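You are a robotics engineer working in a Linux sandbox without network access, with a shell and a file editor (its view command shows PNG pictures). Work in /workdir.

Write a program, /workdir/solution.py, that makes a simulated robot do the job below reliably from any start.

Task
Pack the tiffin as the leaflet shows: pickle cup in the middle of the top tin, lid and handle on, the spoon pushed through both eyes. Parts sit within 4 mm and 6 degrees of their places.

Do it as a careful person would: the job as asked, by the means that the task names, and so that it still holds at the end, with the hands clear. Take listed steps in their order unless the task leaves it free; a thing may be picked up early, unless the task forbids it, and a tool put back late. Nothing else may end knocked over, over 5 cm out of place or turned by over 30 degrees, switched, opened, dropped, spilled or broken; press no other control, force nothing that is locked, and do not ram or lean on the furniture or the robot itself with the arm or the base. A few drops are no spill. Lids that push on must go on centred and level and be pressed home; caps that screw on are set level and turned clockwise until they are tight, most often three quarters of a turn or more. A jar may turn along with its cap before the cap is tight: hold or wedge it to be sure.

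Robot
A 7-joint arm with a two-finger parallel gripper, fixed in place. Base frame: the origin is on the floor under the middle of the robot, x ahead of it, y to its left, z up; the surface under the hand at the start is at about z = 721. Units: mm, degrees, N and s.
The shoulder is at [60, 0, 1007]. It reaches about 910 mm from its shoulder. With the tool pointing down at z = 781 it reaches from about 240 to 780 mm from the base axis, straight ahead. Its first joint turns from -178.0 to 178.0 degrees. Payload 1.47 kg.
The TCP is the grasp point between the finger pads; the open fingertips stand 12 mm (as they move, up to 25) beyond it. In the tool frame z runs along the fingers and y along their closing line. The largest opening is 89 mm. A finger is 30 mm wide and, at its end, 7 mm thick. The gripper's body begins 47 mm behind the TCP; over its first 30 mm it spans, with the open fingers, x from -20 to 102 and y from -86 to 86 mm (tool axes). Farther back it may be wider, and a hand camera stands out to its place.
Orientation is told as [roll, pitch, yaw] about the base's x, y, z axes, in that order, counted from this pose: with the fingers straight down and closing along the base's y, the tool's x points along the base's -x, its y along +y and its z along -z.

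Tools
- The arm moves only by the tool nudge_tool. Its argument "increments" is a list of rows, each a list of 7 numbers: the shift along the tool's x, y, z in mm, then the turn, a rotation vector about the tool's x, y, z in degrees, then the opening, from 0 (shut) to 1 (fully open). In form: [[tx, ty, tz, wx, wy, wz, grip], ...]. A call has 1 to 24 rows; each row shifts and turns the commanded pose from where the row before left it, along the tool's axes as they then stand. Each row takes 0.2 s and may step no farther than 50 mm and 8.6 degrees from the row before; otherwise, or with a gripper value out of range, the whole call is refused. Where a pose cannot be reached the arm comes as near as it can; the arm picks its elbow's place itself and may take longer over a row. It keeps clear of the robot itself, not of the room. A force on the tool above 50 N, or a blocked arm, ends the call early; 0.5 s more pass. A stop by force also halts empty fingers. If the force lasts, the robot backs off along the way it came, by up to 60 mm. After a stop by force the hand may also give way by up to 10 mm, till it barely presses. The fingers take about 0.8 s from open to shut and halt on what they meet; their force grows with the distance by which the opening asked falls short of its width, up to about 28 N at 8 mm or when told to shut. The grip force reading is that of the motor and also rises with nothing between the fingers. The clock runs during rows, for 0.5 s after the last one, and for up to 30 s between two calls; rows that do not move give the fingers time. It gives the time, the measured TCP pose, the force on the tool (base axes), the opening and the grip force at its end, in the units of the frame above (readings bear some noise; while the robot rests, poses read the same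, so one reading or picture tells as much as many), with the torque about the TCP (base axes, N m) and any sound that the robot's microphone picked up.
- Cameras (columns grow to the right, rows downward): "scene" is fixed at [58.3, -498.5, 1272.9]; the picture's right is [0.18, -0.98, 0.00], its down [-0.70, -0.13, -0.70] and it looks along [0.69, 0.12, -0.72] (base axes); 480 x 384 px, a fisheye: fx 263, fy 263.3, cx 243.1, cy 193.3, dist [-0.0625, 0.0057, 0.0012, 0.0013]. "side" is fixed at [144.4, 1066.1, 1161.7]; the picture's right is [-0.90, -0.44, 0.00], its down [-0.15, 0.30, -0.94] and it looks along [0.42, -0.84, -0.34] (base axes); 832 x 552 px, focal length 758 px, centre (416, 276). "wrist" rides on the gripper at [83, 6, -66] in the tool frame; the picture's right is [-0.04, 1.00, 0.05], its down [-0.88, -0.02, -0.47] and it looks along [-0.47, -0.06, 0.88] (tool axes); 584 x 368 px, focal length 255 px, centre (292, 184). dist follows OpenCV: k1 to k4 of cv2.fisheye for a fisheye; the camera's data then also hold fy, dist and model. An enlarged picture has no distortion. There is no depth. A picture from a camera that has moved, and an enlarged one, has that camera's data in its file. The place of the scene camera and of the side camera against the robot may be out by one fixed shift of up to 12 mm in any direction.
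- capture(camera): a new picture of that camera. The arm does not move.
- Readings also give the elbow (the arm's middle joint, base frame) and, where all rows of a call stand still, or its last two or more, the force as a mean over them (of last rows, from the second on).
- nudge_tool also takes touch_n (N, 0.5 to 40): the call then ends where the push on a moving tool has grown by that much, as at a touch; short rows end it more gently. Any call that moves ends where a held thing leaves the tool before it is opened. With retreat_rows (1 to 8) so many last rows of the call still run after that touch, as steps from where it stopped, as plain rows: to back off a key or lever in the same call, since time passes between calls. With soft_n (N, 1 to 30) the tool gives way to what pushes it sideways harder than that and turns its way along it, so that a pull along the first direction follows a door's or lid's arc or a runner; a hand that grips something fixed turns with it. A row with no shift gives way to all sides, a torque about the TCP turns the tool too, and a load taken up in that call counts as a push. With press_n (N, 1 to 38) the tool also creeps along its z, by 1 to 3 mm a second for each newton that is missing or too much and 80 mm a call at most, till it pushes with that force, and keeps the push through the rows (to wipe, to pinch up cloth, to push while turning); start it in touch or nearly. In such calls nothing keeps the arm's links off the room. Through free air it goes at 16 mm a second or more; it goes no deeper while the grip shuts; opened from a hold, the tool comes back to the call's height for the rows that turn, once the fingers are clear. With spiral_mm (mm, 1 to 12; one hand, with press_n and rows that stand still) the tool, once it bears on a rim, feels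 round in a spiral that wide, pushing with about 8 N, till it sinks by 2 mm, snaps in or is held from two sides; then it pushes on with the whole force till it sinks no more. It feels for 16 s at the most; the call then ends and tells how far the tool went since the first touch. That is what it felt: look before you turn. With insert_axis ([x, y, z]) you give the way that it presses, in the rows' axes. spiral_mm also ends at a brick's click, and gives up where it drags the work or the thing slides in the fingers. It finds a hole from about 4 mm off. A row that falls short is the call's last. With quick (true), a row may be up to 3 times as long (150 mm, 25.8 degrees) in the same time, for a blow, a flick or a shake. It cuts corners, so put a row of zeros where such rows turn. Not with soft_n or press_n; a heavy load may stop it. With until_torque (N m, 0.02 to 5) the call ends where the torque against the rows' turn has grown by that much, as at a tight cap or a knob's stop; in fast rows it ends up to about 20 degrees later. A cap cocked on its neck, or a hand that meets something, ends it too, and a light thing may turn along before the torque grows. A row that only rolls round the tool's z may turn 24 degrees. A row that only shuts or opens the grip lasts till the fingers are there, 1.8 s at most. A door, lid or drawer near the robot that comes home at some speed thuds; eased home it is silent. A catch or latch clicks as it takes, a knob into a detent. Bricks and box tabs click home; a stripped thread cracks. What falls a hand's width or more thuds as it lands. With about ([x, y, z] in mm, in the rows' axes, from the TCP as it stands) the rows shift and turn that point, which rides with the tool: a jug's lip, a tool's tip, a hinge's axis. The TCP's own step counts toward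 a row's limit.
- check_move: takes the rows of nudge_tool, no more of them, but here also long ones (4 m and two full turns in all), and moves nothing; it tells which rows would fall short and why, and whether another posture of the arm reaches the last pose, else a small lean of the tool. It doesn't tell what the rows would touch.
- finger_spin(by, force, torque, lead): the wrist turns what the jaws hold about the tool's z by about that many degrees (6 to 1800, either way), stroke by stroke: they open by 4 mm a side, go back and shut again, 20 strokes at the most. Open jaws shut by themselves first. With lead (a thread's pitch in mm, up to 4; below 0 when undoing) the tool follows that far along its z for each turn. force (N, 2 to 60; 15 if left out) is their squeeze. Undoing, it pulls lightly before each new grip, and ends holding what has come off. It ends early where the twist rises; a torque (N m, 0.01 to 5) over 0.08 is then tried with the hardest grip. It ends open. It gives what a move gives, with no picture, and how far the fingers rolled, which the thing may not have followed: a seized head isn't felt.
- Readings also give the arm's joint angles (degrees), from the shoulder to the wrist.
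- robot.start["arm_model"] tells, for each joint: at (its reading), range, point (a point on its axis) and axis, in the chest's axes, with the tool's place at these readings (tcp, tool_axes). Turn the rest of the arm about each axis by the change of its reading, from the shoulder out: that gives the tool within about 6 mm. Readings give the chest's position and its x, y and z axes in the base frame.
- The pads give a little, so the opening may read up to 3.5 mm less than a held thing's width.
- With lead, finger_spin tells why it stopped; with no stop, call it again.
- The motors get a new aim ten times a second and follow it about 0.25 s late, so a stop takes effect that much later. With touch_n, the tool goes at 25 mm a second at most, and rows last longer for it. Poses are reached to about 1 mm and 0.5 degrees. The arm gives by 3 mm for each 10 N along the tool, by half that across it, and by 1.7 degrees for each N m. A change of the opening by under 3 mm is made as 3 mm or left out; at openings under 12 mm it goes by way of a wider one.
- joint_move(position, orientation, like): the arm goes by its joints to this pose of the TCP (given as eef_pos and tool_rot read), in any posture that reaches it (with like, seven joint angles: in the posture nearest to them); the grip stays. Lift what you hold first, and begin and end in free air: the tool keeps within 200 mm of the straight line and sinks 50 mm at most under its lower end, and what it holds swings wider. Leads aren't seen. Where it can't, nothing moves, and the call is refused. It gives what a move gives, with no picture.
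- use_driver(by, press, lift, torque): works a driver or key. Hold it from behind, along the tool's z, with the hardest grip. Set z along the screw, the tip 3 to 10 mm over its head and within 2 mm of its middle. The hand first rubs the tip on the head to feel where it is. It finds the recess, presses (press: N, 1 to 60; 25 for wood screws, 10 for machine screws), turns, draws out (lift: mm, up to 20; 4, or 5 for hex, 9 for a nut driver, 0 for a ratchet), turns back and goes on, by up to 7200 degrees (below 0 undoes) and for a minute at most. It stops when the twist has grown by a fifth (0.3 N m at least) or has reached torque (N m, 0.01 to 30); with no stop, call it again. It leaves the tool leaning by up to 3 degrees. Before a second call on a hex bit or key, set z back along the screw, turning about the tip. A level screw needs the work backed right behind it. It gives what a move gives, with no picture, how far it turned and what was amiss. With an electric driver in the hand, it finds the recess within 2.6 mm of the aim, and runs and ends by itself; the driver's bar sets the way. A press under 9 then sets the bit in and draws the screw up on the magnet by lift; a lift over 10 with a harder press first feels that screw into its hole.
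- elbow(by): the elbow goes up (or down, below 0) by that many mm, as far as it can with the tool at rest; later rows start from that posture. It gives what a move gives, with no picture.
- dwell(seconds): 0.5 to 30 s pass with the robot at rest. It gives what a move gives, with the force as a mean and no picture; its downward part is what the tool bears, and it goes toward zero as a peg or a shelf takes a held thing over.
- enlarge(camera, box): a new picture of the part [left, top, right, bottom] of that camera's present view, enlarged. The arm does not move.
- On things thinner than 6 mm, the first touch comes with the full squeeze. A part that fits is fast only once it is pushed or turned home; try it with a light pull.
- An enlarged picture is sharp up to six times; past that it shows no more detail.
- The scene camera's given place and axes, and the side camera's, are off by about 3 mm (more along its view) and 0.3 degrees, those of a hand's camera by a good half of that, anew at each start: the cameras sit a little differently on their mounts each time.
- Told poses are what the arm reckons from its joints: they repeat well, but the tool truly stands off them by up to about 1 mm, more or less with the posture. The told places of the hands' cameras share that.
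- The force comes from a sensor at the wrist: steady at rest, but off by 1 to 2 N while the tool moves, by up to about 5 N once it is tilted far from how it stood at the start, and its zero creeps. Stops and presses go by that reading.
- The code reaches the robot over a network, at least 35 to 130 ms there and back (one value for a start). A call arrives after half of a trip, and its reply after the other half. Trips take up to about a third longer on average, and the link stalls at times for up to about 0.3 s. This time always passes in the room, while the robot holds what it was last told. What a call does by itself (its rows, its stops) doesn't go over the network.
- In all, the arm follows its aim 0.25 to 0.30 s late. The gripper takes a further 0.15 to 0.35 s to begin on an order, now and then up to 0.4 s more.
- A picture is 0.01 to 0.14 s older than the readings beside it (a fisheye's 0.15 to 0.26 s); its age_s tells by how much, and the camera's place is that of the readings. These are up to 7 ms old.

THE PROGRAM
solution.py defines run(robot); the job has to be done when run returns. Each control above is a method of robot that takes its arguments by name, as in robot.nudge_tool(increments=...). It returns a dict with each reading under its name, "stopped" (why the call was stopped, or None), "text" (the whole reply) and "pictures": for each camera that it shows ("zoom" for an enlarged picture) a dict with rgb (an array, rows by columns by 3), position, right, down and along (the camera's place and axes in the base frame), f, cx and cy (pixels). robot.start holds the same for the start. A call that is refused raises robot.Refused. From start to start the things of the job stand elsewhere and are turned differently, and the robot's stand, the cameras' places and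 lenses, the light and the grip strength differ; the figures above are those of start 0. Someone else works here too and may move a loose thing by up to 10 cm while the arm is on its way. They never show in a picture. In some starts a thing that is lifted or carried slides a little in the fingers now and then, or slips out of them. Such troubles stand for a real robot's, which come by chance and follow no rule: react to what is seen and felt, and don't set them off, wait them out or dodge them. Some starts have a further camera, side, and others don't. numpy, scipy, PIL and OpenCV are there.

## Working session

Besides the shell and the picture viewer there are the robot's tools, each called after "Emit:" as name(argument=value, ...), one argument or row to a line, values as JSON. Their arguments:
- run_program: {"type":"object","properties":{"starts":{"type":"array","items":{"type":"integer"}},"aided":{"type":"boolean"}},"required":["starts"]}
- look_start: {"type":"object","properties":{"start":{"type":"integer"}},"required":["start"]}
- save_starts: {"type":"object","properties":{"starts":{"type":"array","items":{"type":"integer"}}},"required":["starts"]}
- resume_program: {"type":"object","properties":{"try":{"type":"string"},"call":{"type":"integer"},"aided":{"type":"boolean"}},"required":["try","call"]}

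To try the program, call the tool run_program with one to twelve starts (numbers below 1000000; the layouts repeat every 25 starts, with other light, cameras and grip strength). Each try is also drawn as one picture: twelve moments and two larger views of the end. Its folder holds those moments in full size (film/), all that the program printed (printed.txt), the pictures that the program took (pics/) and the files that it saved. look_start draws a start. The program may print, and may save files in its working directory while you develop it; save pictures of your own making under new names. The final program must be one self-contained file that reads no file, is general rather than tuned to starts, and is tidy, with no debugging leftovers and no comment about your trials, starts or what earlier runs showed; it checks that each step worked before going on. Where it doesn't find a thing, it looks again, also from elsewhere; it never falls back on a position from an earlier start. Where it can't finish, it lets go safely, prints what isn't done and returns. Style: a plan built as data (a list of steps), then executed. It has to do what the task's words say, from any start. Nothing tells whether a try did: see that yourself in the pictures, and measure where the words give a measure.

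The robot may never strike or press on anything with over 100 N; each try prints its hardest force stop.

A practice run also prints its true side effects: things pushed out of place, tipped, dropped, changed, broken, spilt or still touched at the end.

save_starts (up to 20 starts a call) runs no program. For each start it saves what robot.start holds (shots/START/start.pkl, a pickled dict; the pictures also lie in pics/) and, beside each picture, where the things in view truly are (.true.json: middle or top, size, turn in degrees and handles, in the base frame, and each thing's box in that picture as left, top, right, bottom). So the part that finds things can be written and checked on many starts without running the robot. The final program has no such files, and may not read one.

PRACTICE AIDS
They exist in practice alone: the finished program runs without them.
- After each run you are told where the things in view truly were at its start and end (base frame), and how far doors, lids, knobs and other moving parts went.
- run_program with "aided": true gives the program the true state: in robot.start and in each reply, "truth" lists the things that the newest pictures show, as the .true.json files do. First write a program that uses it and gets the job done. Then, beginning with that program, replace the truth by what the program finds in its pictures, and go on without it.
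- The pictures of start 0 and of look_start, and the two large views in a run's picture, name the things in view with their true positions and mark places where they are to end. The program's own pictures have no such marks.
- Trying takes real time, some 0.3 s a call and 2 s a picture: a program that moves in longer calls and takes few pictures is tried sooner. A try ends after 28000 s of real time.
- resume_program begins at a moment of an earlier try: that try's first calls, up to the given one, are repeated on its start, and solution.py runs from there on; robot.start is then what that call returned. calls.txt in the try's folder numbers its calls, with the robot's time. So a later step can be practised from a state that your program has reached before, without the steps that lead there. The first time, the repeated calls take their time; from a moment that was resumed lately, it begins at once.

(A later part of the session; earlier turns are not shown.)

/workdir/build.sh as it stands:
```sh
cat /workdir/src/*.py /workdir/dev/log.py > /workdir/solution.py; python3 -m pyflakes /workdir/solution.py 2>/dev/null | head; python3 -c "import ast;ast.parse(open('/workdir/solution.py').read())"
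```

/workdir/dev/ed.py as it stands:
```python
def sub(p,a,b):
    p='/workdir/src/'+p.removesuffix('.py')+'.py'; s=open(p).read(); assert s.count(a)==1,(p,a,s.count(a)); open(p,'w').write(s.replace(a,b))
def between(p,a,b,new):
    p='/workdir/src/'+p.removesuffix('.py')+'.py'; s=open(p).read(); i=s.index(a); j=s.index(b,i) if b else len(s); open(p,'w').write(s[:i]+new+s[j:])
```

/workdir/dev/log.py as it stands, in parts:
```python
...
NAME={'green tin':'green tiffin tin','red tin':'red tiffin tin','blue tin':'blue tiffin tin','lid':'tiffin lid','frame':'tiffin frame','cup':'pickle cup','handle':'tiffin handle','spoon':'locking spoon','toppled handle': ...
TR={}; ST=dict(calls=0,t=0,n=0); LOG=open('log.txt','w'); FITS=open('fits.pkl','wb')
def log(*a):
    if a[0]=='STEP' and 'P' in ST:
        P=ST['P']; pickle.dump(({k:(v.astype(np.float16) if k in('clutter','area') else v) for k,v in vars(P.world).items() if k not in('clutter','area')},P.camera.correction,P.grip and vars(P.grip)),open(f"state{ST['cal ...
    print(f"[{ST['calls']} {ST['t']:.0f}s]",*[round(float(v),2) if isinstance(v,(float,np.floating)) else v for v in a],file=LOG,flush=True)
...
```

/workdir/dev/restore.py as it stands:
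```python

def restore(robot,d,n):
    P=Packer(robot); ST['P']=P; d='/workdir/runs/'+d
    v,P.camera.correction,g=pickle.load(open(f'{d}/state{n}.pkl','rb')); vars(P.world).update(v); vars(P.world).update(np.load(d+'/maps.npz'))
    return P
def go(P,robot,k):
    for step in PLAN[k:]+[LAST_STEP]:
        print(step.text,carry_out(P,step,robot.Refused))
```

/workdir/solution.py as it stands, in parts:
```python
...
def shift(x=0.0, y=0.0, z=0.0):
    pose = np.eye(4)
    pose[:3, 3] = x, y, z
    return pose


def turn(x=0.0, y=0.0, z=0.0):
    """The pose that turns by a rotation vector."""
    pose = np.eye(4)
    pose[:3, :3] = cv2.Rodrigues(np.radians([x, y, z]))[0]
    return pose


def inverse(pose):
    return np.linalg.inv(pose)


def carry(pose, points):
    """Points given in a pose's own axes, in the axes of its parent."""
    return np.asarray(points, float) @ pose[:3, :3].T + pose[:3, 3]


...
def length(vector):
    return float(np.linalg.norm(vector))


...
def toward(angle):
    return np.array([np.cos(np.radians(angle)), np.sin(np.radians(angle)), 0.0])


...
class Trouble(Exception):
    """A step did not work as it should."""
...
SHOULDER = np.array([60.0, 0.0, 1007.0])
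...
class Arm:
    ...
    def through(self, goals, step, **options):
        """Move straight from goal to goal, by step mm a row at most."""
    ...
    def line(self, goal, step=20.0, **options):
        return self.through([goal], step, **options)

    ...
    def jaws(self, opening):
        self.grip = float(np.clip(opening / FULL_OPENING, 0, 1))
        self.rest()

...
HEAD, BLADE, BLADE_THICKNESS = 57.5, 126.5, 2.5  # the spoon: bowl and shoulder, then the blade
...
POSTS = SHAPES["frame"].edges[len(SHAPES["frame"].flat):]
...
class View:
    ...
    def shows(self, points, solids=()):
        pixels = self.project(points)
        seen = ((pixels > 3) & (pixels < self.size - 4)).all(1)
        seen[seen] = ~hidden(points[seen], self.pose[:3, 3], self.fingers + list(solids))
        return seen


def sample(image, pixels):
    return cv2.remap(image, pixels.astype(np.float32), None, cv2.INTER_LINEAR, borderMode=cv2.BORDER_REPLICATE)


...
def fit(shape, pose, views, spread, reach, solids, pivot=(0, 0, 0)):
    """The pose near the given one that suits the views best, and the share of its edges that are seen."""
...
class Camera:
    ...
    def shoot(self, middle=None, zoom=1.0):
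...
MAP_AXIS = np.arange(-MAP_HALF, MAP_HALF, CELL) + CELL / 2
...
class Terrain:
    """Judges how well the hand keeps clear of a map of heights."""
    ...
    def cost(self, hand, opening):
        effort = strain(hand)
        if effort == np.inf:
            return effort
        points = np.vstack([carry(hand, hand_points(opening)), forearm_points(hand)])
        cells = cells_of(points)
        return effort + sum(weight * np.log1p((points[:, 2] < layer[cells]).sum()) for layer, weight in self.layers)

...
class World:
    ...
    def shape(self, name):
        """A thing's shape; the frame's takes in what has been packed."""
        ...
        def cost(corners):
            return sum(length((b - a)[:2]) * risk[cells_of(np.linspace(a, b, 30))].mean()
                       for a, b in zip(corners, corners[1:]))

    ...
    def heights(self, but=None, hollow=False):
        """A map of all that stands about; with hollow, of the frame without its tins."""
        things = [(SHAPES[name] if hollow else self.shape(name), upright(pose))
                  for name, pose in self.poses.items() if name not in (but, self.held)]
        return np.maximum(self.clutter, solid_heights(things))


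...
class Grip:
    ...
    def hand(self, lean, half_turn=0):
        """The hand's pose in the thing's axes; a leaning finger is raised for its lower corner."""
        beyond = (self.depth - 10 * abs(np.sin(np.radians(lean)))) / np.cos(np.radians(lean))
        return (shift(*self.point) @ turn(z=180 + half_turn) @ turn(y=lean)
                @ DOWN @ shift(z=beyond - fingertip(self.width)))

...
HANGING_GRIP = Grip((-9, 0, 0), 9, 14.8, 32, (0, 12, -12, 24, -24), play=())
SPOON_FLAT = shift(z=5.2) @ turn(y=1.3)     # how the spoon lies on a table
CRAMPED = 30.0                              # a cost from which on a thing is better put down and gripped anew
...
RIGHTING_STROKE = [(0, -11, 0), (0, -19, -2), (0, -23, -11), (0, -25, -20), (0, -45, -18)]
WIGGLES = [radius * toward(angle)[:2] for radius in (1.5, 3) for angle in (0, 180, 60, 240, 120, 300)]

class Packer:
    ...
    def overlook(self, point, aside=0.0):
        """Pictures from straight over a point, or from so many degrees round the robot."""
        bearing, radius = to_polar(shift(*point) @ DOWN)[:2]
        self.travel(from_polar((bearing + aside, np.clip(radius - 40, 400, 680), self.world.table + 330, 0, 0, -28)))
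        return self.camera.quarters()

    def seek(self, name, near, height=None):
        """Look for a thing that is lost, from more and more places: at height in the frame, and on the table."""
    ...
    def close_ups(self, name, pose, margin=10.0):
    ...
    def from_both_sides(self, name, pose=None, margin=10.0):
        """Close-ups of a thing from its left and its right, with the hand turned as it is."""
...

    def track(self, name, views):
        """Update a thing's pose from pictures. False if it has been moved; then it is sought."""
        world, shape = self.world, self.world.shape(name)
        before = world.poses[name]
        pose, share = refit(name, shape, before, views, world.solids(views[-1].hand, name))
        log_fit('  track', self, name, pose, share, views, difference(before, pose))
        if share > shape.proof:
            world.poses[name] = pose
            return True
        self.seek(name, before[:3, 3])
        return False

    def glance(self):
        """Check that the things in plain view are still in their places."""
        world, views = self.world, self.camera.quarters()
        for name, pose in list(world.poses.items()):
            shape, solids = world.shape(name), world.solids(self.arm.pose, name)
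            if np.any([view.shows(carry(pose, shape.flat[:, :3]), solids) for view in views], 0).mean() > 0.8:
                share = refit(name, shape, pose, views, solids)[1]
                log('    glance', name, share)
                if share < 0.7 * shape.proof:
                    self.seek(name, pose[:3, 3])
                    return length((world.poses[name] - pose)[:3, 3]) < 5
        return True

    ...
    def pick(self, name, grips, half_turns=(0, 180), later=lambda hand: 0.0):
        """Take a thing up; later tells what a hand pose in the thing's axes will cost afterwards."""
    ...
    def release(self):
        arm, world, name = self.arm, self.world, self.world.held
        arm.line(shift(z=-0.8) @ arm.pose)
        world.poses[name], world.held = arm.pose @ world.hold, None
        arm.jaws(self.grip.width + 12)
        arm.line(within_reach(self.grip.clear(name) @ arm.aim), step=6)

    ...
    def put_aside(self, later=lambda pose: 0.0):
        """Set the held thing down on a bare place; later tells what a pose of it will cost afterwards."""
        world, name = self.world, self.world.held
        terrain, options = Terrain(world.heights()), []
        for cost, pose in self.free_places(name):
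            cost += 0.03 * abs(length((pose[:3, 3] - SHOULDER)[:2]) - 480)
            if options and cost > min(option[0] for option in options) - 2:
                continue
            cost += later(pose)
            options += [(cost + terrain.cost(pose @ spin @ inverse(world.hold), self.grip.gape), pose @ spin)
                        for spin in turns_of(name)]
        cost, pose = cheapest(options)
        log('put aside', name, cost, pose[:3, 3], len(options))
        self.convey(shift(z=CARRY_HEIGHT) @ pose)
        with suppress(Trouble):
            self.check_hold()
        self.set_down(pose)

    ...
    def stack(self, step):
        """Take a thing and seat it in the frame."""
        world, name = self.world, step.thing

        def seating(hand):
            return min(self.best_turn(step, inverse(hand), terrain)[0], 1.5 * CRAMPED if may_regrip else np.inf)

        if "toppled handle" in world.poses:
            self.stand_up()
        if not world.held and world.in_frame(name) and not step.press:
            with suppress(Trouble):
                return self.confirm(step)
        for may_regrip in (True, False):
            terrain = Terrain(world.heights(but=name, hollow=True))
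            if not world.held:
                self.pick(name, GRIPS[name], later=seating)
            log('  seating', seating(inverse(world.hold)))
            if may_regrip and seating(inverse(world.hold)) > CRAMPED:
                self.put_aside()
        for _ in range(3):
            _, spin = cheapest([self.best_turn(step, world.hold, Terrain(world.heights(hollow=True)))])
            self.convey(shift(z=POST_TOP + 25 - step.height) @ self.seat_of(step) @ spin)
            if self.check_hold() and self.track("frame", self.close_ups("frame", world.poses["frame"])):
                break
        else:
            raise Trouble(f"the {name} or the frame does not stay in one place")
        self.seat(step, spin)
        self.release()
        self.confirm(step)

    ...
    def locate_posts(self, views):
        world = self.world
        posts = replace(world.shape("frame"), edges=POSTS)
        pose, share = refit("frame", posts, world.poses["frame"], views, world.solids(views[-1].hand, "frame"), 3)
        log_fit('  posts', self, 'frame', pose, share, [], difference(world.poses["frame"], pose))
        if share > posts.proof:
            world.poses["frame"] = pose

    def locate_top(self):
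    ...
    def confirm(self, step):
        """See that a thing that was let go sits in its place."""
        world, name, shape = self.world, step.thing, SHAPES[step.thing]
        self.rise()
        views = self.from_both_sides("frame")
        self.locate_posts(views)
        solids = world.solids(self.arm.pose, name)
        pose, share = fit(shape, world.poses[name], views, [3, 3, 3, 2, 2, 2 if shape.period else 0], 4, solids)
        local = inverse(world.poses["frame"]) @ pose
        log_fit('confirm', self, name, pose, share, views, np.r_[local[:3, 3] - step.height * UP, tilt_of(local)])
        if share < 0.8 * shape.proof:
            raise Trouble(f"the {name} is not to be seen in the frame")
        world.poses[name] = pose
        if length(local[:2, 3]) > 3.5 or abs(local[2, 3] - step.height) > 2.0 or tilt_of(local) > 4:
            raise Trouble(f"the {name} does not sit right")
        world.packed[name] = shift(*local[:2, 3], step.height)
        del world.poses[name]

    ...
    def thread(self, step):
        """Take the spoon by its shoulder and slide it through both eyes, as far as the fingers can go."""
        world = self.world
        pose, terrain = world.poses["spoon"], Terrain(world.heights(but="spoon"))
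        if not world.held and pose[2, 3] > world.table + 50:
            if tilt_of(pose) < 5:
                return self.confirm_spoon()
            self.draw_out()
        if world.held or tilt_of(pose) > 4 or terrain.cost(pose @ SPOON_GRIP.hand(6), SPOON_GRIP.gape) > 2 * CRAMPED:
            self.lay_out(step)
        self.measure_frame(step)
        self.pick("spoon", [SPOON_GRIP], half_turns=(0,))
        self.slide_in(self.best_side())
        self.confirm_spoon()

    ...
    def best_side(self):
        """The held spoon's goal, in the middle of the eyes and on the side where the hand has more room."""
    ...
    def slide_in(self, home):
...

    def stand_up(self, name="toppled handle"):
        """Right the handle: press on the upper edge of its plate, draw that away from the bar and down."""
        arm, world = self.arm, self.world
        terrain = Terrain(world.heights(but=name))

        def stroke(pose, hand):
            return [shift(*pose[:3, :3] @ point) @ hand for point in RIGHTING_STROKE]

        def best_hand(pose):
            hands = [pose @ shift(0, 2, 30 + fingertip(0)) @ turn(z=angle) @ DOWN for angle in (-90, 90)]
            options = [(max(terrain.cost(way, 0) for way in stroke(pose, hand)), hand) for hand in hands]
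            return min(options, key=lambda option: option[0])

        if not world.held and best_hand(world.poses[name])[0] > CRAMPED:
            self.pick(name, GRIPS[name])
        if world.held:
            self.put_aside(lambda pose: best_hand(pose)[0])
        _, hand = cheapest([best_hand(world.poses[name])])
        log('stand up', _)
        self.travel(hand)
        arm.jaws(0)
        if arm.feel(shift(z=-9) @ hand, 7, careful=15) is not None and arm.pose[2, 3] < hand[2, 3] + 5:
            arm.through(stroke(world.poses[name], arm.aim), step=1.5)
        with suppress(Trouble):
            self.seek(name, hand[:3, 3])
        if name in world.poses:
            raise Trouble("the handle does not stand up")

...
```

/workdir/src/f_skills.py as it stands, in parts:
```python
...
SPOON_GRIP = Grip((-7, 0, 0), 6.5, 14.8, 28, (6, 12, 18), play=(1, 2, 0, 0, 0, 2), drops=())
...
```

View /tmp/m.png

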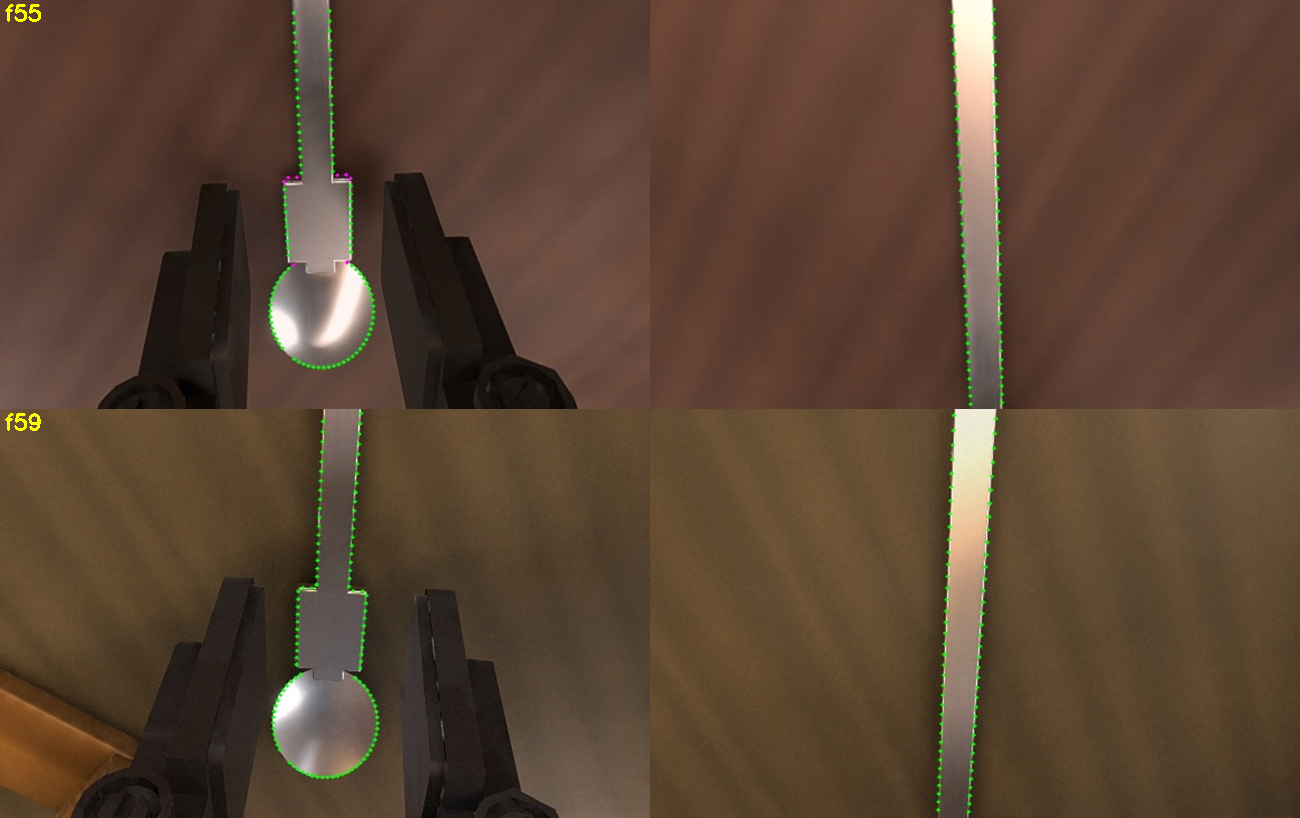

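```bash
cd /workdir/dev && cat > e1.py <<'E'
from ed import *
F='f_skills'; G='g_spoon'
import inspect,ed; print(inspect.getsource(ed))
E
python3 e1.py; ls ../runs/049_start238/state*; grep -n "" ../runs/049_start238/calls.txt | sed -n '741,746p' | cut -c1-120
```

```text
def sub(p,a,b):
    p='/workdir/src/'+p.removesuffix('.py')+'.py'; s=open(p).read(); assert s.count(a)==1,(p,a,s.count(a)); open(p,'w').write(s.replace(a,b))
def between(p,a,b,new):
    p='/workdir/src/'+p.removesuffix('.py')+'.py'; s=open(p).read(); i=s.index(a); j=s.index(b,i) if b else len(s); open(p,'w').write(s[:i]+new+s[j:])

../runs/049_start238/state1054.pkl
../runs/049_start238/state1117.pkl
../runs/049_start238/state177.pkl
../runs/049_start238/state259.pkl
../runs/049_start238/state345.pkl
../runs/049_start238/state427.pkl
../runs/049_start238/state520.pkl
../runs/049_start238/state588.pkl
../runs/049_start238/state632.pkl
../runs/049_start238/state681.pkl
../runs/049_start238/state743.pkl
../runs/049_start238/state85.pkl
../runs/049_start238/state871.pkl
../runs/049_start238/state894.pkl
../runs/049_start238/state97.pkl
741:741 1009.2 s nudge_tool
742:742 1011.1 s nudge_tool
743:743 1012.6 s nudge_tool
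744:744 1014.0 s nudge_tool
745:745 1018.2 s nudge_tool
746:746 1020.2 s nudge_tool
```

```bash
cd /workdir/dev && cat > e1.py <<'E'
from ed import *
F='f_skills'; G='g_spoon'
sub(F,"cost += 0.03 * abs(length((pose[:3, 3] - SHOULDER)[:2]) - 480)","cost += ((length((pose[:3, 3] - SHOULDER)[:2]) - 480) / 60) ** 2")
sub(F,'''self.track("frame", self.close_ups("frame", world.poses["frame"])):''','''self.track("frame", self.views_of_frame()):''')
sub(F,'''    def track(self, name, views):''','''    def views_of_frame(self):
        """Close-ups of the frame from here, or from both sides if the load hides it."""
        frame, solids = self.world.poses["frame"], self.world.solids(self.arm.pose, "frame")
        views = self.close_ups("frame", frame)
        return views if share_shown(carry(frame, POSTS[:, :3]), views, solids) > 0.15 else self.from_both_sides("frame")

    def track(self, name, views):''')
sub(F,"if np.any([view.shows(carry(pose, shape.flat[:, :3]), solids) for view in views], 0).mean() > 0.8:","if share_shown(carry(pose, shape.flat[:, :3]), views, solids) > 0.8:")
sub('d_vision','''def sample(image, pixels):''','''def share_shown(points, views, solids):
    return np.any([view.shows(points, solids) for view in views], 0).mean()


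def sample(image, pixels):''')
sub(F,'''        if share > posts.proof:
            world.poses["frame"] = pose
''','''        if share > 0.62:
            world.poses["frame"] = pose
        else:
            self.seek("frame", pose[:3, 3])
''')
sub(F,'''        solids = world.solids(self.arm.pose, name)
        pose, share = fit(shape, world.poses[name], views, [3,''','''        solids = world.solids(self.arm.pose, name)
        pose, share = fit(shape, world.poses[name], views, [3,''')
sub(F,'''SPOON_FLAT =''','''TIP_GRIP = Grip((100, 0, 0), 8, 6.8, 17, (45,), play=(), spare=5)
SPOON_FLAT =''')
sub(G,'''        self.slide_in(self.best_side())
''','''        bowl, tip = carry(world.poses["spoon"], [(-40, 0, 0), (BLADE, 0, 0)])[:, 2]
        if bowl < min(tip, world.table + 4):
            self.turn_over()
            raise Trouble("the spoon lay on its face")
        self.slide_in(self.best_side())
''')
sub(G,'''    def stand_up(self''','''    def turn_over(self):
        """Lay the held spoon where there is room, stand it on the end of its bowl and let it tip onto its back."""
        arm, world = self.arm, self.world
        terrain, local = Terrain(world.heights()), TIP_GRIP.hand(*TIP_GRIP.leans, 180)

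        def upending(pose, hand):
            return [pose @ shift(BLADE - (HEAD + BLADE) * max(0.0, toward(angle)[0]), 0, 4 * toward(angle)[0])
                    @ turn(y=-angle) @ shift(HEAD) @ hand for angle in range(15, 106, 10)]

        self.put_aside(lambda pose: max(terrain.cost(hand, TIP_GRIP.gape) for hand in [pose @ local] + upending(pose, local)))
        self.pick("spoon", [TIP_GRIP], half_turns=(180,))
        arm.through(upending(world.poses["spoon"], inverse(world.hold)), step=6)
        log('upended', arm.reply['joint angles'], arm.reply['contact_force']); self.camera.shoot(); self.camera.robot.capture(camera="scene")
        arm.jaws(40)
        world.held = None
        self.seek("spoon", world.poses["spoon"][:3, 3])

    def stand_up(self''')
E
python3 e1.py && cat > r11.py <<'E'
def _run(robot):
    P=restore(robot,'049_start238',743)
    w=P.world
    middle = [*(MAP_AXIS[cells].mean() for cells in w.area.nonzero()), w.table]
    P.overview = P.overlook(middle, -14) + P.overlook(middle, 14)
    go(P,robot,9)
E
cd .. && cat src/*.py dev/log.py dev/restore.py dev/r11.py > solution.py
```

```text
(no output)
```

Emit:
resume_program(
  try="049_start238",
  call=743,
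  aided=true,
)

```text
start 238: the program ran to its end; ended at 1580 s after 405 calls; force stops 0; side effects: none; picture: runs/050_start238/film.png
truly, at the start (base frame, mm): tiffin frame middle [614.0, 394.0, 809.0], turned -90.0 degrees; green tiffin tin middle [599.0, 599.0, 745.0], turned 120.0 degrees; red tiffin tin middle [601.0, 237.0, 745.0], turned 28.0 degrees; blue tiffin tin middle [457.0, 609.0, 745.0], turned -106.0 degrees; pickle cup middle [328.0, 456.0, 734.0], turned -97.0 degrees; tiffin lid middle [361.0, 217.0, 734.0], turned 15.0 degrees; tiffin handle middle [479.0, 437.0, 750.0], turned 90.0 degrees; locking spoon middle [396.0, 420.0, 735.0], turned -86.0 degrees; spoon rest middle [382.0, 404.0, 730.0], turned -131.0 degrees
truly, at the end (base frame, mm): tiffin frame middle [614.0, 394.0, 809.0], turned -90.0 degrees; green tiffin tin middle [615.0, 394.0, 749.0], turned 69.0 degrees; red tiffin tin middle [614.0, 394.0, 791.0], turned 8.0 degrees; blue tiffin tin middle [613.0, 394.0, 833.0], turned -177.0 degrees; pickle cup middle [614.0, 393.0, 834.0], turned -67.0 degrees; tiffin lid middle [613.0, 393.0, 864.0], turned 45.0 degrees; tiffin handle middle [614.0, 394.0, 907.0], turned 91.0 degrees; locking spoon middle [615.0, 374.0, 882.0], turned -91.0 degrees; leaflet middle [828.0, 449.0, 854.0], turned -100.0 degrees; spoon rest middle [381.0, 404.0, 730.0], turned -132.0 degrees
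spoon through both eyes, attempt 1: the spoon lay on its face
spoon through both eyes True
spoon pushed home True
hand clear True
```

```bash
cd /workdir && ./lg 050_start238 "spoon thr" | head -42; ls runs/050_start238/pics | grep -v json | grep -v zoom
```

```text
[14 1028s] STEP spoon through both eyes
[25 1039s] track frame 0.84 [ 0.08 -0.17 -0.06 0. 0. -0.19] err [-0.1 -0.4 0. ] -0.4 tilt 0 f01.jpg
[25 1039s] posts frame 0.83 [0. 0.05 0.13 0. 0. 0.02] err [-0.2 -0.4 0.1] -0.4 tilt 0 
[25 1039s] pick spoon cost 2.34 (-7, 0, 0) [ 28.91 540.42 745.95 -91.09 4.7 0.09] 465.41
[38 1050s] track spoon 0.97 [ 0.1 0.41 -3.23 0.51 -1.96 -0.03] err [ 34.6 -59.3 1.5] 180.0 tilt 180 f02.jpg
[44 1065s] track spoon 0.96 [ 0.38 0.31 0. 0. -0. -0.08] err [ 34.2 -59.1 1.5] 179.9 tilt 180 f03.jpg
[55 1080s] take: short by 1.58
[56 1082s] take: opening 14.9 27.6
[59 1084s] hold2 spoon 0.97 [-0.68 0.69 0. -0. 0. -0.28] err [ 33.7 -60.5 1.6] 179.6 tilt 180 f04.jpg
[59 1084s] put aside spoon 64.77 [488.75 388.75 726.15] 251
[59 1084s] convey [ 0. 35.91 71.83] [ 0. 0. 99. 178. 180. 178. 74. 19.]
[64 1097s] hold2 spoon 0.81 [-2.85 0.38 0. -0. 0. 0.28] err [-34.9 61.5 9.2] -179.7 tilt 175 f05.jpg
[87 1133s] advance [-1.24 -1.37 4.46] [ 0.09 0.35 -4.05]
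[90 1138s] pick spoon cost 15.95 (100, 0, 0) [ 30.54 565.71 740.12 -89.46 46.3 -0.44] 523.81
[105 1158s] track spoon 0.97 [ 3.34 -0.4 -3.08 -0.08 -1.83 -0.32] err [-33.2 59.6 1.6] 179.7 tilt 180 f06.jpg
[111 1174s] track spoon 0.96 [ 0.39 -0.65 0. 0. -0. 0.01] err [-33.6 58.9 1.6] 179.7 tilt 180 f07.jpg
[122 1189s] take: short by 1.61
[123 1191s] take: opening 6.9 27.7
[126 1202s] upended [64.7, 45.5, -12.7, 79.4, -42.7, 88.9, -51.1] [-0.2, -0.2, -0.4]
[129 1204s] SOUND heard: thud
[140 1214s] SOUGHT spoon [519.8 334.09 727.29] 0.4 err [0.1 0.3 3.3] -0.1 tilt 1
[140 1214s] TROUBLE the spoon lay on its face
[140 1214s] STEP spoon through both eyes
[151 1225s] pick spoon cost 3.34 (100, 0, 0) [ 45.69 589.08 744.78 -73.25 0.4 -0. ] 513.29
[164 1238s] track spoon 1.0 [-0.49 0.14 -1.72 0.23 1.38 0.06] err [ 0.2 -0.2 1.6] 0.0 tilt 1 f08.jpg
[170 1253s] track spoon 1.0 [-0.37 0.45 0. -0. 0. -0.04] err [-0.1 -0.7 1.6] -0.0 tilt 1 f09.jpg
[180 1268s] take: short by 0.99
[181 1270s] take: opening 6.9 27.7
[182 1271s] put aside spoon 38.69 [488.75 468.75 726.15] 13
[182 1271s] convey [ 0. 69.87 139.75] [0. 0. 0. 0.]
[202 1306s] advance [-0.6 -0.39 2.45] [0.19 0.37 0.07]
[216 1323s] track frame 0.84 [-0.09 -0.16 -0.32 0. 0. -0.01] err [-0. -0.5 -0.2] -0.4 tilt 0 f10.jpg
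[216 1323s] posts frame 0.83 [-0. 0.07 0.09 0. 0. 0.01] err [-0.1 -0.5 -0.1] -0.4 tilt 0 
[216 1323s] pick spoon cost 3.29 (-7, 0, 0) [ 46.81 632.71 745.95 -73.19 4.5 -1.36] 551.42
[229 1333s] track spoon 0.99 [ 0.97 -1.41 0.27 0.1 -0.36 0.25] err [0.2 0.2 2.4] 0.2 tilt 1 f11.jpg
[235 1348s] track spoon 1.0 [ 0.3 0.51 0. 0. -0. -0.01] err [-0.4 0.2 2.4] 0.2 tilt 1 f12.jpg
[246 1364s] take: short by 0.97
[247 1365s] take: opening 15.2 28.6
[250 1367s] hold2 spoon 0.99 [ 0.03 0.34 0. 0. 0. -0.65] err [ 0. -0.2 2.4] -0.4 tilt 1 f13.jpg
[250 1367s] thread [3, -1]
[250 1367s] convey [ 0. 138.2 311.95] [ 6. 41. 55. 64. 98. 98. 169. 169.]
[254 1377s] hold2 spoon 0.86 [ 0.16 -0. 0. 0. 0. -0.08] err [ 0.3 -0.4 1.5] 0.0 tilt 0 f14.jpg
799_wrist.png
928_wrist.png
929_scene.png
```

```bash
cd /workdir/dev && cat > e1.py <<'E'
from ed import *
F='f_skills'; G='g_spoon'
between(G,'    def turn_over(self','    def stand_up(self','''    def turn_over(self):
        """Lay the held spoon where there is room, take it by its tip and turn it over the end of its bowl."""
        world = self.world
        terrain, local = Terrain(world.heights()), TIP_GRIP.hand(*TIP_GRIP.leans, 180)

        def way(pose, hand):
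            return [pose @ shift(BLADE - (HEAD + BLADE) * max(0.0, toward(angle)[0]), 0, 4 * abs(toward(angle)[0]))
                    @ turn(y=-angle) @ shift(HEAD + TIP_PINCH) @ turn(y=swivel) @ shift(-TIP_PINCH) @ hand
                    for angle, swivel in SOMERSAULT]

        self.put_aside(lambda pose: max(terrain.cost(hand, TIP_GRIP.gape) for hand in way(pose, local)[::2]))
        self.pick("spoon", [TIP_GRIP], half_turns=(180,))
        for h in way(world.poses["spoon"], inverse(world.hold))[1:]:
            self.arm.line(h, step=6); log('upended', self.arm.reply['joint angles'], self.arm.reply['contact_force'], self.arm.opening, TR[NAME['spoon']]['tilt'], TR[NAME['spoon']]['centre'])
        self.release()
        self.seek("spoon", self.arm.pose[:3, 3])

''')
sub(F,'''WIGGLES =''','''# To turn the spoon over: how far it has turned, and how far the table has made it swivel in the pads.
SOMERSAULT = [(angle, 0) for angle in range(0, 106, 15)] + [(115, 10), (125, 20), (135, 35), (155, 70), (172, 110)]
TIP_PINCH = 105.0       # where on the blade it swivels
WIGGLES =''')
E
python3 e1.py; cd .. && cat src/*.py dev/log.py dev/restore.py dev/r11.py > solution.py
```

```text
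(no output)
```

Emit:
resume_program(
  try="049_start238",
  call=743,
  aided=true,
)

```text
start 238: the program ran to its end; ended at 1675 s after 467 calls; force stops 0; side effects: none; picture: runs/051_start238/film.png
truly, at the start (base frame, mm): tiffin frame middle [614.0, 394.0, 809.0], turned -90.0 degrees; green tiffin tin middle [599.0, 599.0, 745.0], turned 120.0 degrees; red tiffin tin middle [601.0, 237.0, 745.0], turned 28.0 degrees; blue tiffin tin middle [457.0, 609.0, 745.0], turned -106.0 degrees; pickle cup middle [328.0, 456.0, 734.0], turned -97.0 degrees; tiffin lid middle [361.0, 217.0, 734.0], turned 15.0 degrees; tiffin handle middle [479.0, 437.0, 750.0], turned 90.0 degrees; locking spoon middle [396.0, 420.0, 735.0], turned -86.0 degrees; spoon rest middle [382.0, 404.0, 730.0], turned -131.0 degrees
truly, at the end (base frame, mm): tiffin frame middle [614.0, 394.0, 809.0], turned -90.0 degrees; green tiffin tin middle [615.0, 394.0, 749.0], turned 69.0 degrees; red tiffin tin middle [614.0, 394.0, 791.0], turned 8.0 degrees; blue tiffin tin middle [613.0, 393.0, 833.0], turned -177.0 degrees; tiffin lid middle [613.0, 393.0, 864.0], turned 45.0 degrees; tiffin handle middle [614.0, 394.0, 907.0], turned 91.0 degrees; locking spoon middle [614.0, 374.0, 882.0], turned -91.0 degrees; leaflet middle [828.0, 449.0, 854.0], turned -100.0 degrees; spoon rest middle [381.0, 404.0, 730.0], turned -132.0 degrees
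spoon through both eyes, attempt 1: stopped in row 5: the held thing left the tool; the commanded pose is now the measured one
spoon through both eyes, attempt 2: stopped in row 11: the held thing left the tool; the commanded pose is now the measured one
spoon through both eyes True
spoon pushed home True
hand clear True
```

```bash
cd /workdir && ./lg 051_start238 "spoon thr" | sed -n '10,40p'
```

```text
[59 1084s] put aside spoon 61.41 [488.75 388.75 726.15] 206
[59 1084s] convey [ 0. 35.25 70.51] [ 0. 0. 99. 178. 180. 179. 74. 19.]
[64 1097s] hold2 spoon 0.84 [-1.64 0.45 -0. 0. -0. -0.01] err [-33.2 59.6 4.6] -179.7 tilt 178 f05.jpg
[86 1132s] advance [0.44 0.53 2.26] [-0.17 0.39 -3.23]
[89 1136s] pick spoon cost 15.95 (100, 0, 0) [ 30.54 565.71 740.12 -89.46 46.3 -0.44] 523.81
[104 1157s] track spoon 0.97 [ 0.12 -0.32 -3.41 -0.09 -1.71 0.2 ] err [-33.8 59.4 1.3] -179.8 tilt 180 f06.jpg
[110 1172s] track spoon 0.96 [ 0.21 -0.62 0. -0. -0. -0.01] err [-34.2 58.9 1.3] -179.8 tilt 180 f07.jpg
[121 1188s] take: short by 0.92
[122 1190s] take: opening 6.9 27.5
[124 1193s] upended [12.0, 34.6, 11.2, 101.3, 29.2, 52.9, -118.3] [-0.5, -0.4, -0.2] 6.9 165 [507.0, 357.0, 751.0]
[125 1196s] upended [21.8, 27.3, 5.8, 103.4, 15.3, 51.2, -102.9] [-0.6, -0.4, -0.1] 6.9 150 [511.0, 349.0, 772.0]
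[126 1198s] upended [31.5, 23.8, 0.9, 102.1, -1.0, 54.1, -87.3] [-0.5, -0.4, -0.2] 6.9 134 [518.0, 336.0, 790.0]
[127 1199s] upended [40.2, 23.8, -2.8, 99.0, -16.4, 60.3, -74.2] [-0.3, -0.2, -0.3] 6.9 120 [528.0, 320.0, 804.0]
[128 1200s] upended [49.8, 27.0, -7.7, 94.9, -28.4, 68.2, -64.7] [-0.5, -0.3, -0.1] 6.9 105 [538.0, 301.0, 813.0]
[129 1202s] upended [56.5, 32.6, -10.3, 91.4, -38.9, 75.9, -56.7] [-0.3, -0.2, -0.4] 6.9 90 [550.0, 281.0, 815.0]
[130 1204s] upended [64.8, 44.7, -11.6, 80.4, -44.7, 88.8, -50.9] [-0.3, 0.1, -0.3] 6.9 75 [539.0, 301.0, 812.0]
[131 1206s] upended [66.3, 48.2, -10.8, 75.8, -43.6, 91.4, -50.4] [-0.2, 0.0, 1.3] 6.9 69 [529.0, 317.0, 806.0]
[132 1208s] TROUBLE stopped in row 5: the held thing left the tool; the commanded pose is now the measured one
[132 1208s] STEP spoon through both eyes
[133 1209s] LOST spoon 0.0 [519.1 333.74 757.25]
[134 1211s] SOUND heard: thud
[145 1222s] SOUGHT spoon [529.18 343.26 727.46] 0.59 err [-0.5 0.1 3.5] -0.5 tilt 1
[155 1230s] pick spoon cost 7.38 (100, 0, 0) [ 45.25 622.22 744.59 -62.27 -9.34 4.98] 569.32
[168 1242s] track spoon 0.99 [-0.92 -0.1 -2.25 0.36 0.44 0.01] err [-0.1 -0.8 1.2] -0.5 tilt 1 f08.jpg
[174 1257s] track spoon 0.99 [-1.64 0.1 0. 0. -0. 0.06] err [ 0.3 -2.4 1.3] -0.4 tilt 1 f09.jpg
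[185 1273s] take: short by 1.22
[186 1275s] take: opening 6.9 27.8
[187 1276s] put aside spoon 40.17 [468.75 488.75 726.15] 5
[187 1276s] convey [ 0. 27.05 117.1 ] [ 19. 31. 87. 97. 146. 99. 91. 36. 20.]
[188 1280s] SOUND heard: thud
[188 1280s] TROUBLE stopped in row 11: the held thing left the tool; the commanded pose is now the measured one
```

```bash
cd /workdir/dev && cat > e1.py <<'E'
from ed import *
F='f_skills'; G='g_spoon'
between(G,'    def turn_over(self','    def stand_up(self','''    def turn_over(self):
        """Lay the held spoon where there is room, stand it on the end of its bowl and let it tip onto its back."""
        arm, world = self.arm, self.world
        terrain = Terrain(world.heights())

        def upending(pose, hand):
            return [pose @ shift(BLADE - (HEAD + BLADE) * max(0.0, toward(angle)[0]), 0, 4 * toward(angle)[0])
                    @ turn(y=-angle) @ shift(HEAD) @ hand for angle in range(0, 106, 15)]

        def effort(pose):
            hands = upending(pose, TIP_GRIP.hand(*TIP_GRIP.leans, 180))
            afterwards = pose @ shift(BLADE - HEAD) @ turn(z=180) @ SPOON_GRIP.hand(6)
            return max(terrain.cost(hand, SPOON_GRIP.gape) for hand in hands + [afterwards])

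        self.put_aside(effort)
        self.pick("spoon", [TIP_GRIP], half_turns=(180,))
        arm.through(upending(world.poses["spoon"], inverse(world.hold))[1:], step=6)
        arm.jaws(40)
        world.held = None
        self.seek("spoon", world.poses["spoon"][:3, 3])

''')
between(F,'# To turn the spoon over','WIGGLES =','')
E
python3 e1.py; cd ..; grep -E "STEP|SOUGHT" runs/045_start215/log.txt | tail -12 | cut -c1-100; ls runs/045_start215/state1*
```

```text
[918 1191s] STEP spoon off its rest
[984 1290s] STEP spoon through both eyes
[1030 1349s] STEP spoon through both eyes
[1054 1387s]   SOUGHT spoon [438.59 503.77 732.7 ] err [ -8.  -68.5   0.3] 179.8 tilt 180
[1091 1434s] STEP spoon through both eyes
[1129 1482s] STEP spoon through both eyes
[1168 1532s] STEP spoon through both eyes
[1207 1582s] STEP spoon through both eyes
[1251 1638s] STEP spoon through both eyes
[1264 1649s]   SOUGHT spoon [418.48 494.34 736.68] err [-0.5 -0.6  1.7] -0.0 tilt 1
[1400 1837s] STEP spoon pushed home
[1463 1913s] STEP hand clear
runs/045_start215/state1030.pkl
runs/045_start215/state1091.pkl
runs/045_start215/state1129.pkl
runs/045_start215/state1168.pkl
runs/045_start215/state1207.pkl
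runs/045_start215/state1251.pkl
runs/045_start215/state1400.pkl
runs/045_start215/state1463.pkl
runs/045_start215/state178.pkl
```

```bash
cd /workdir && sed -n '/^\[1054/,/^\[1129/p' runs/045_start215/log.txt | grep -E "take|TROUBLE|pick" | cut -c1-120; sed -e "s/049_start238',743/045_start215',1091/" dev/r11.py > dev/r12.py; cat src/*.py dev/log.py dev/restore.py dev/r12.py > solution.py
```

```text
[1064 1398s] pick spoon cost 2.25 (-7, 0, 0) [ 52.63 622.33 752.23 -31.12   3.58  -5.33] 524.18
[1091 1434s]   take: short by 5.68
[1091 1434s] TROUBLE the fingers do not get down beside the spoon
[1103 1448s] pick spoon cost 27.29 (-7, 0, 0) [ 52.64 623.1  753.22 -31.08   3.81  -5.32] 524.97
[1129 1482s]   take: short by 6.47
```

Emit:
resume_program(
  try="045_start215",
  call=1091,
  aided=true,
)

```text
start 215: the program ran to its end; ended at 1885 s after 331 calls; force stops 0; side effects: none; picture: runs/052_start215/film.png
truly, at the start (base frame, mm): tiffin frame middle [568.0, 373.0, 820.0], turned -85.0 degrees; green tiffin tin middle [614.0, 548.0, 756.0], turned -46.0 degrees; red tiffin tin middle [633.0, 210.0, 756.0], turned 30.0 degrees; blue tiffin tin middle [470.0, 615.0, 756.0], turned 134.0 degrees; pickle cup middle [326.0, 409.0, 745.0], turned -112.0 degrees; tiffin lid middle [370.0, 232.0, 745.0], turned -26.0 degrees; tiffin handle middle [450.0, 364.0, 761.0], turned -87.0 degrees; locking spoon middle [389.0, 415.0, 750.0], turned -89.0 degrees; spoon rest middle [391.0, 404.0, 741.0], turned -86.0 degrees
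truly, at the end (base frame, mm): tiffin frame middle [569.0, 373.0, 820.0], turned -85.0 degrees; green tiffin tin middle [570.0, 374.0, 760.0], turned -72.0 degrees; red tiffin tin middle [569.0, 374.0, 802.0], turned 121.0 degrees; blue tiffin tin middle [570.0, 375.0, 844.0], turned -167.0 degrees; pickle cup middle [570.0, 374.0, 845.0], turned -47.0 degrees; tiffin lid middle [570.0, 375.0, 875.0], turned 9.0 degrees; tiffin handle middle [569.0, 372.0, 918.0], turned -86.0 degrees; locking spoon middle [572.0, 354.0, 893.0], turned -85.0 degrees; leaflet middle [838.0, 382.0, 865.0], turned -82.0 degrees; spoon rest middle [390.0, 404.0, 741.0], turned -86.0 degrees
spoon through both eyes, attempt 1: the spoon lay on its face
spoon through both eyes True
spoon pushed home True
hand clear True
```

```bash
cd /workdir && ./lg 052_start215 "spoon thr" zzz "track|posts" | sed -n '1,30p'
```

```text
[12 1444s] STEP spoon through both eyes
[23 1454s] pick spoon cost 2.29 (-7, 0, 0) [ 52.64 623.1 753.22 -31.08 3.81 -5.32] 524.97
[52 1494s] take: short by 1.88
[53 1496s] take: opening 14.7 27.7
[56 1497s] hold2 spoon 0.98 [-0.65 0.3 -0. -0. 0. 0.2 ] err [ -7.2 -68.4 1.6] 180.0 tilt 180 f04.jpg
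[56 1497s] put aside spoon 72.35 [566.25 221.25 736.13] 233
[56 1497s] convey [ 0. 230.86 329.13] [ 0. 25. 60. 107. 113. 114. 113.]
[60 1508s] hold2 spoon 0.97 [ 1.14 -0.05 0. -0. -0. -0.12] err [ 57.8 -34. 3.4] 179.7 tilt 178 f05.jpg
[81 1540s] advance [-0.53 -0.44 2.58] [ 0.35 0.62 -2.85]
[84 1544s] pick spoon cost 14.84 (100, 0, 0) [ 34.64 492.18 750.1 64.64 -41.84 -19.83] 379.7
[115 1593s] take: short by 1.81
[116 1595s] take: opening 6.8 27.7
[120 1607s] SOUND heard: thud
[131 1617s] SOUGHT spoon [521.08 248.32 736.36] 0.52 err [-0.7 0.6 1.4] -0.4 tilt 1
[131 1617s] TROUBLE the spoon lay on its face
[131 1617s] STEP spoon through both eyes
[142 1631s] pick spoon cost 12.64 (-7, 0, 0) [ 29.14 519.08 756.02 58.57 -4.9 -2.65] 432.26
[172 1674s] take: short by 1.21
[173 1676s] take: opening 14.7 28.4
[176 1678s] hold2 spoon 1.0 [-0.29 -1.15 0. -0. -0. 0.22] err [0.2 0.1 1.4] -0.3 tilt 1 f11.jpg
[176 1678s] thread [2, -1]
[176 1678s] convey [ 0. 23.3 46.6] [ 75. 75. 75. 75. 171. 171.]
[180 1687s] hold2 spoon 0.9 [ 0.32 0.45 0. 0. 0. -0.06] err [-0.3 0.4 1.2] -0.2 tilt 1 f12.jpg
[205 1723s] advance [ 1.52 -0.26 -0.13] [-0.8 0.06 -0.53]
[264 1803s] confirm spoon 1.0 [-11.34 -0.85 -0.08 0.15 -0.47 0.06] err [-0.2 -0.1 -0.3] 0.3 tilt 0 f13.jpg
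[264 1803s] STEP spoon pushed home
[281 1818s] confirm spoon 1.0 [-11.52 -0.93 -0.23 0.25 -0.3 0.05] err [-0.2 -0.2 -0.4] 0.3 tilt 0 f14.jpg
[311 1864s] push [-2.88 0.03 0.01] 11.98 11.52
[329 1882s] confirm spoon 0.98 [ 0.31 -1.12 -0.07 0.15 0.36 -0.2 ] err [ 0. -0.5 -0.4] 0.0 tilt 0 f15.jpg
[329 1882s] STEP hand clear
```

```bash
cd /workdir && sh build.sh; cat sm last
```

```text
#!/bin/sh
for d in /workdir/runs/$1*; do echo "== $(basename $d) contacts $(grep -c 'advance \[' $d/log.txt) $(grep -o 'cpu.*' $d/log.txt)"; grep -E "REACH|SLID|SOUGHT|HANGS|CRASH|Error|pick.*cost ([5-9][0-9]|[0-9]{3})\.${2:+|$2}" $d/log.txt | sed 's/  */ /g' | cut -c1-110 | head -${3:-8}; done
#!/bin/sh
d=$(ls -d /workdir/runs/* | tail -1); grep -v -E "stride|joints|glance|search|lift 0|advance None|convey|opening|posts${2:+|$2}" $d/log.txt | sed 's/  */ /g' | cut -c1-140 | head -${1:-30}
```

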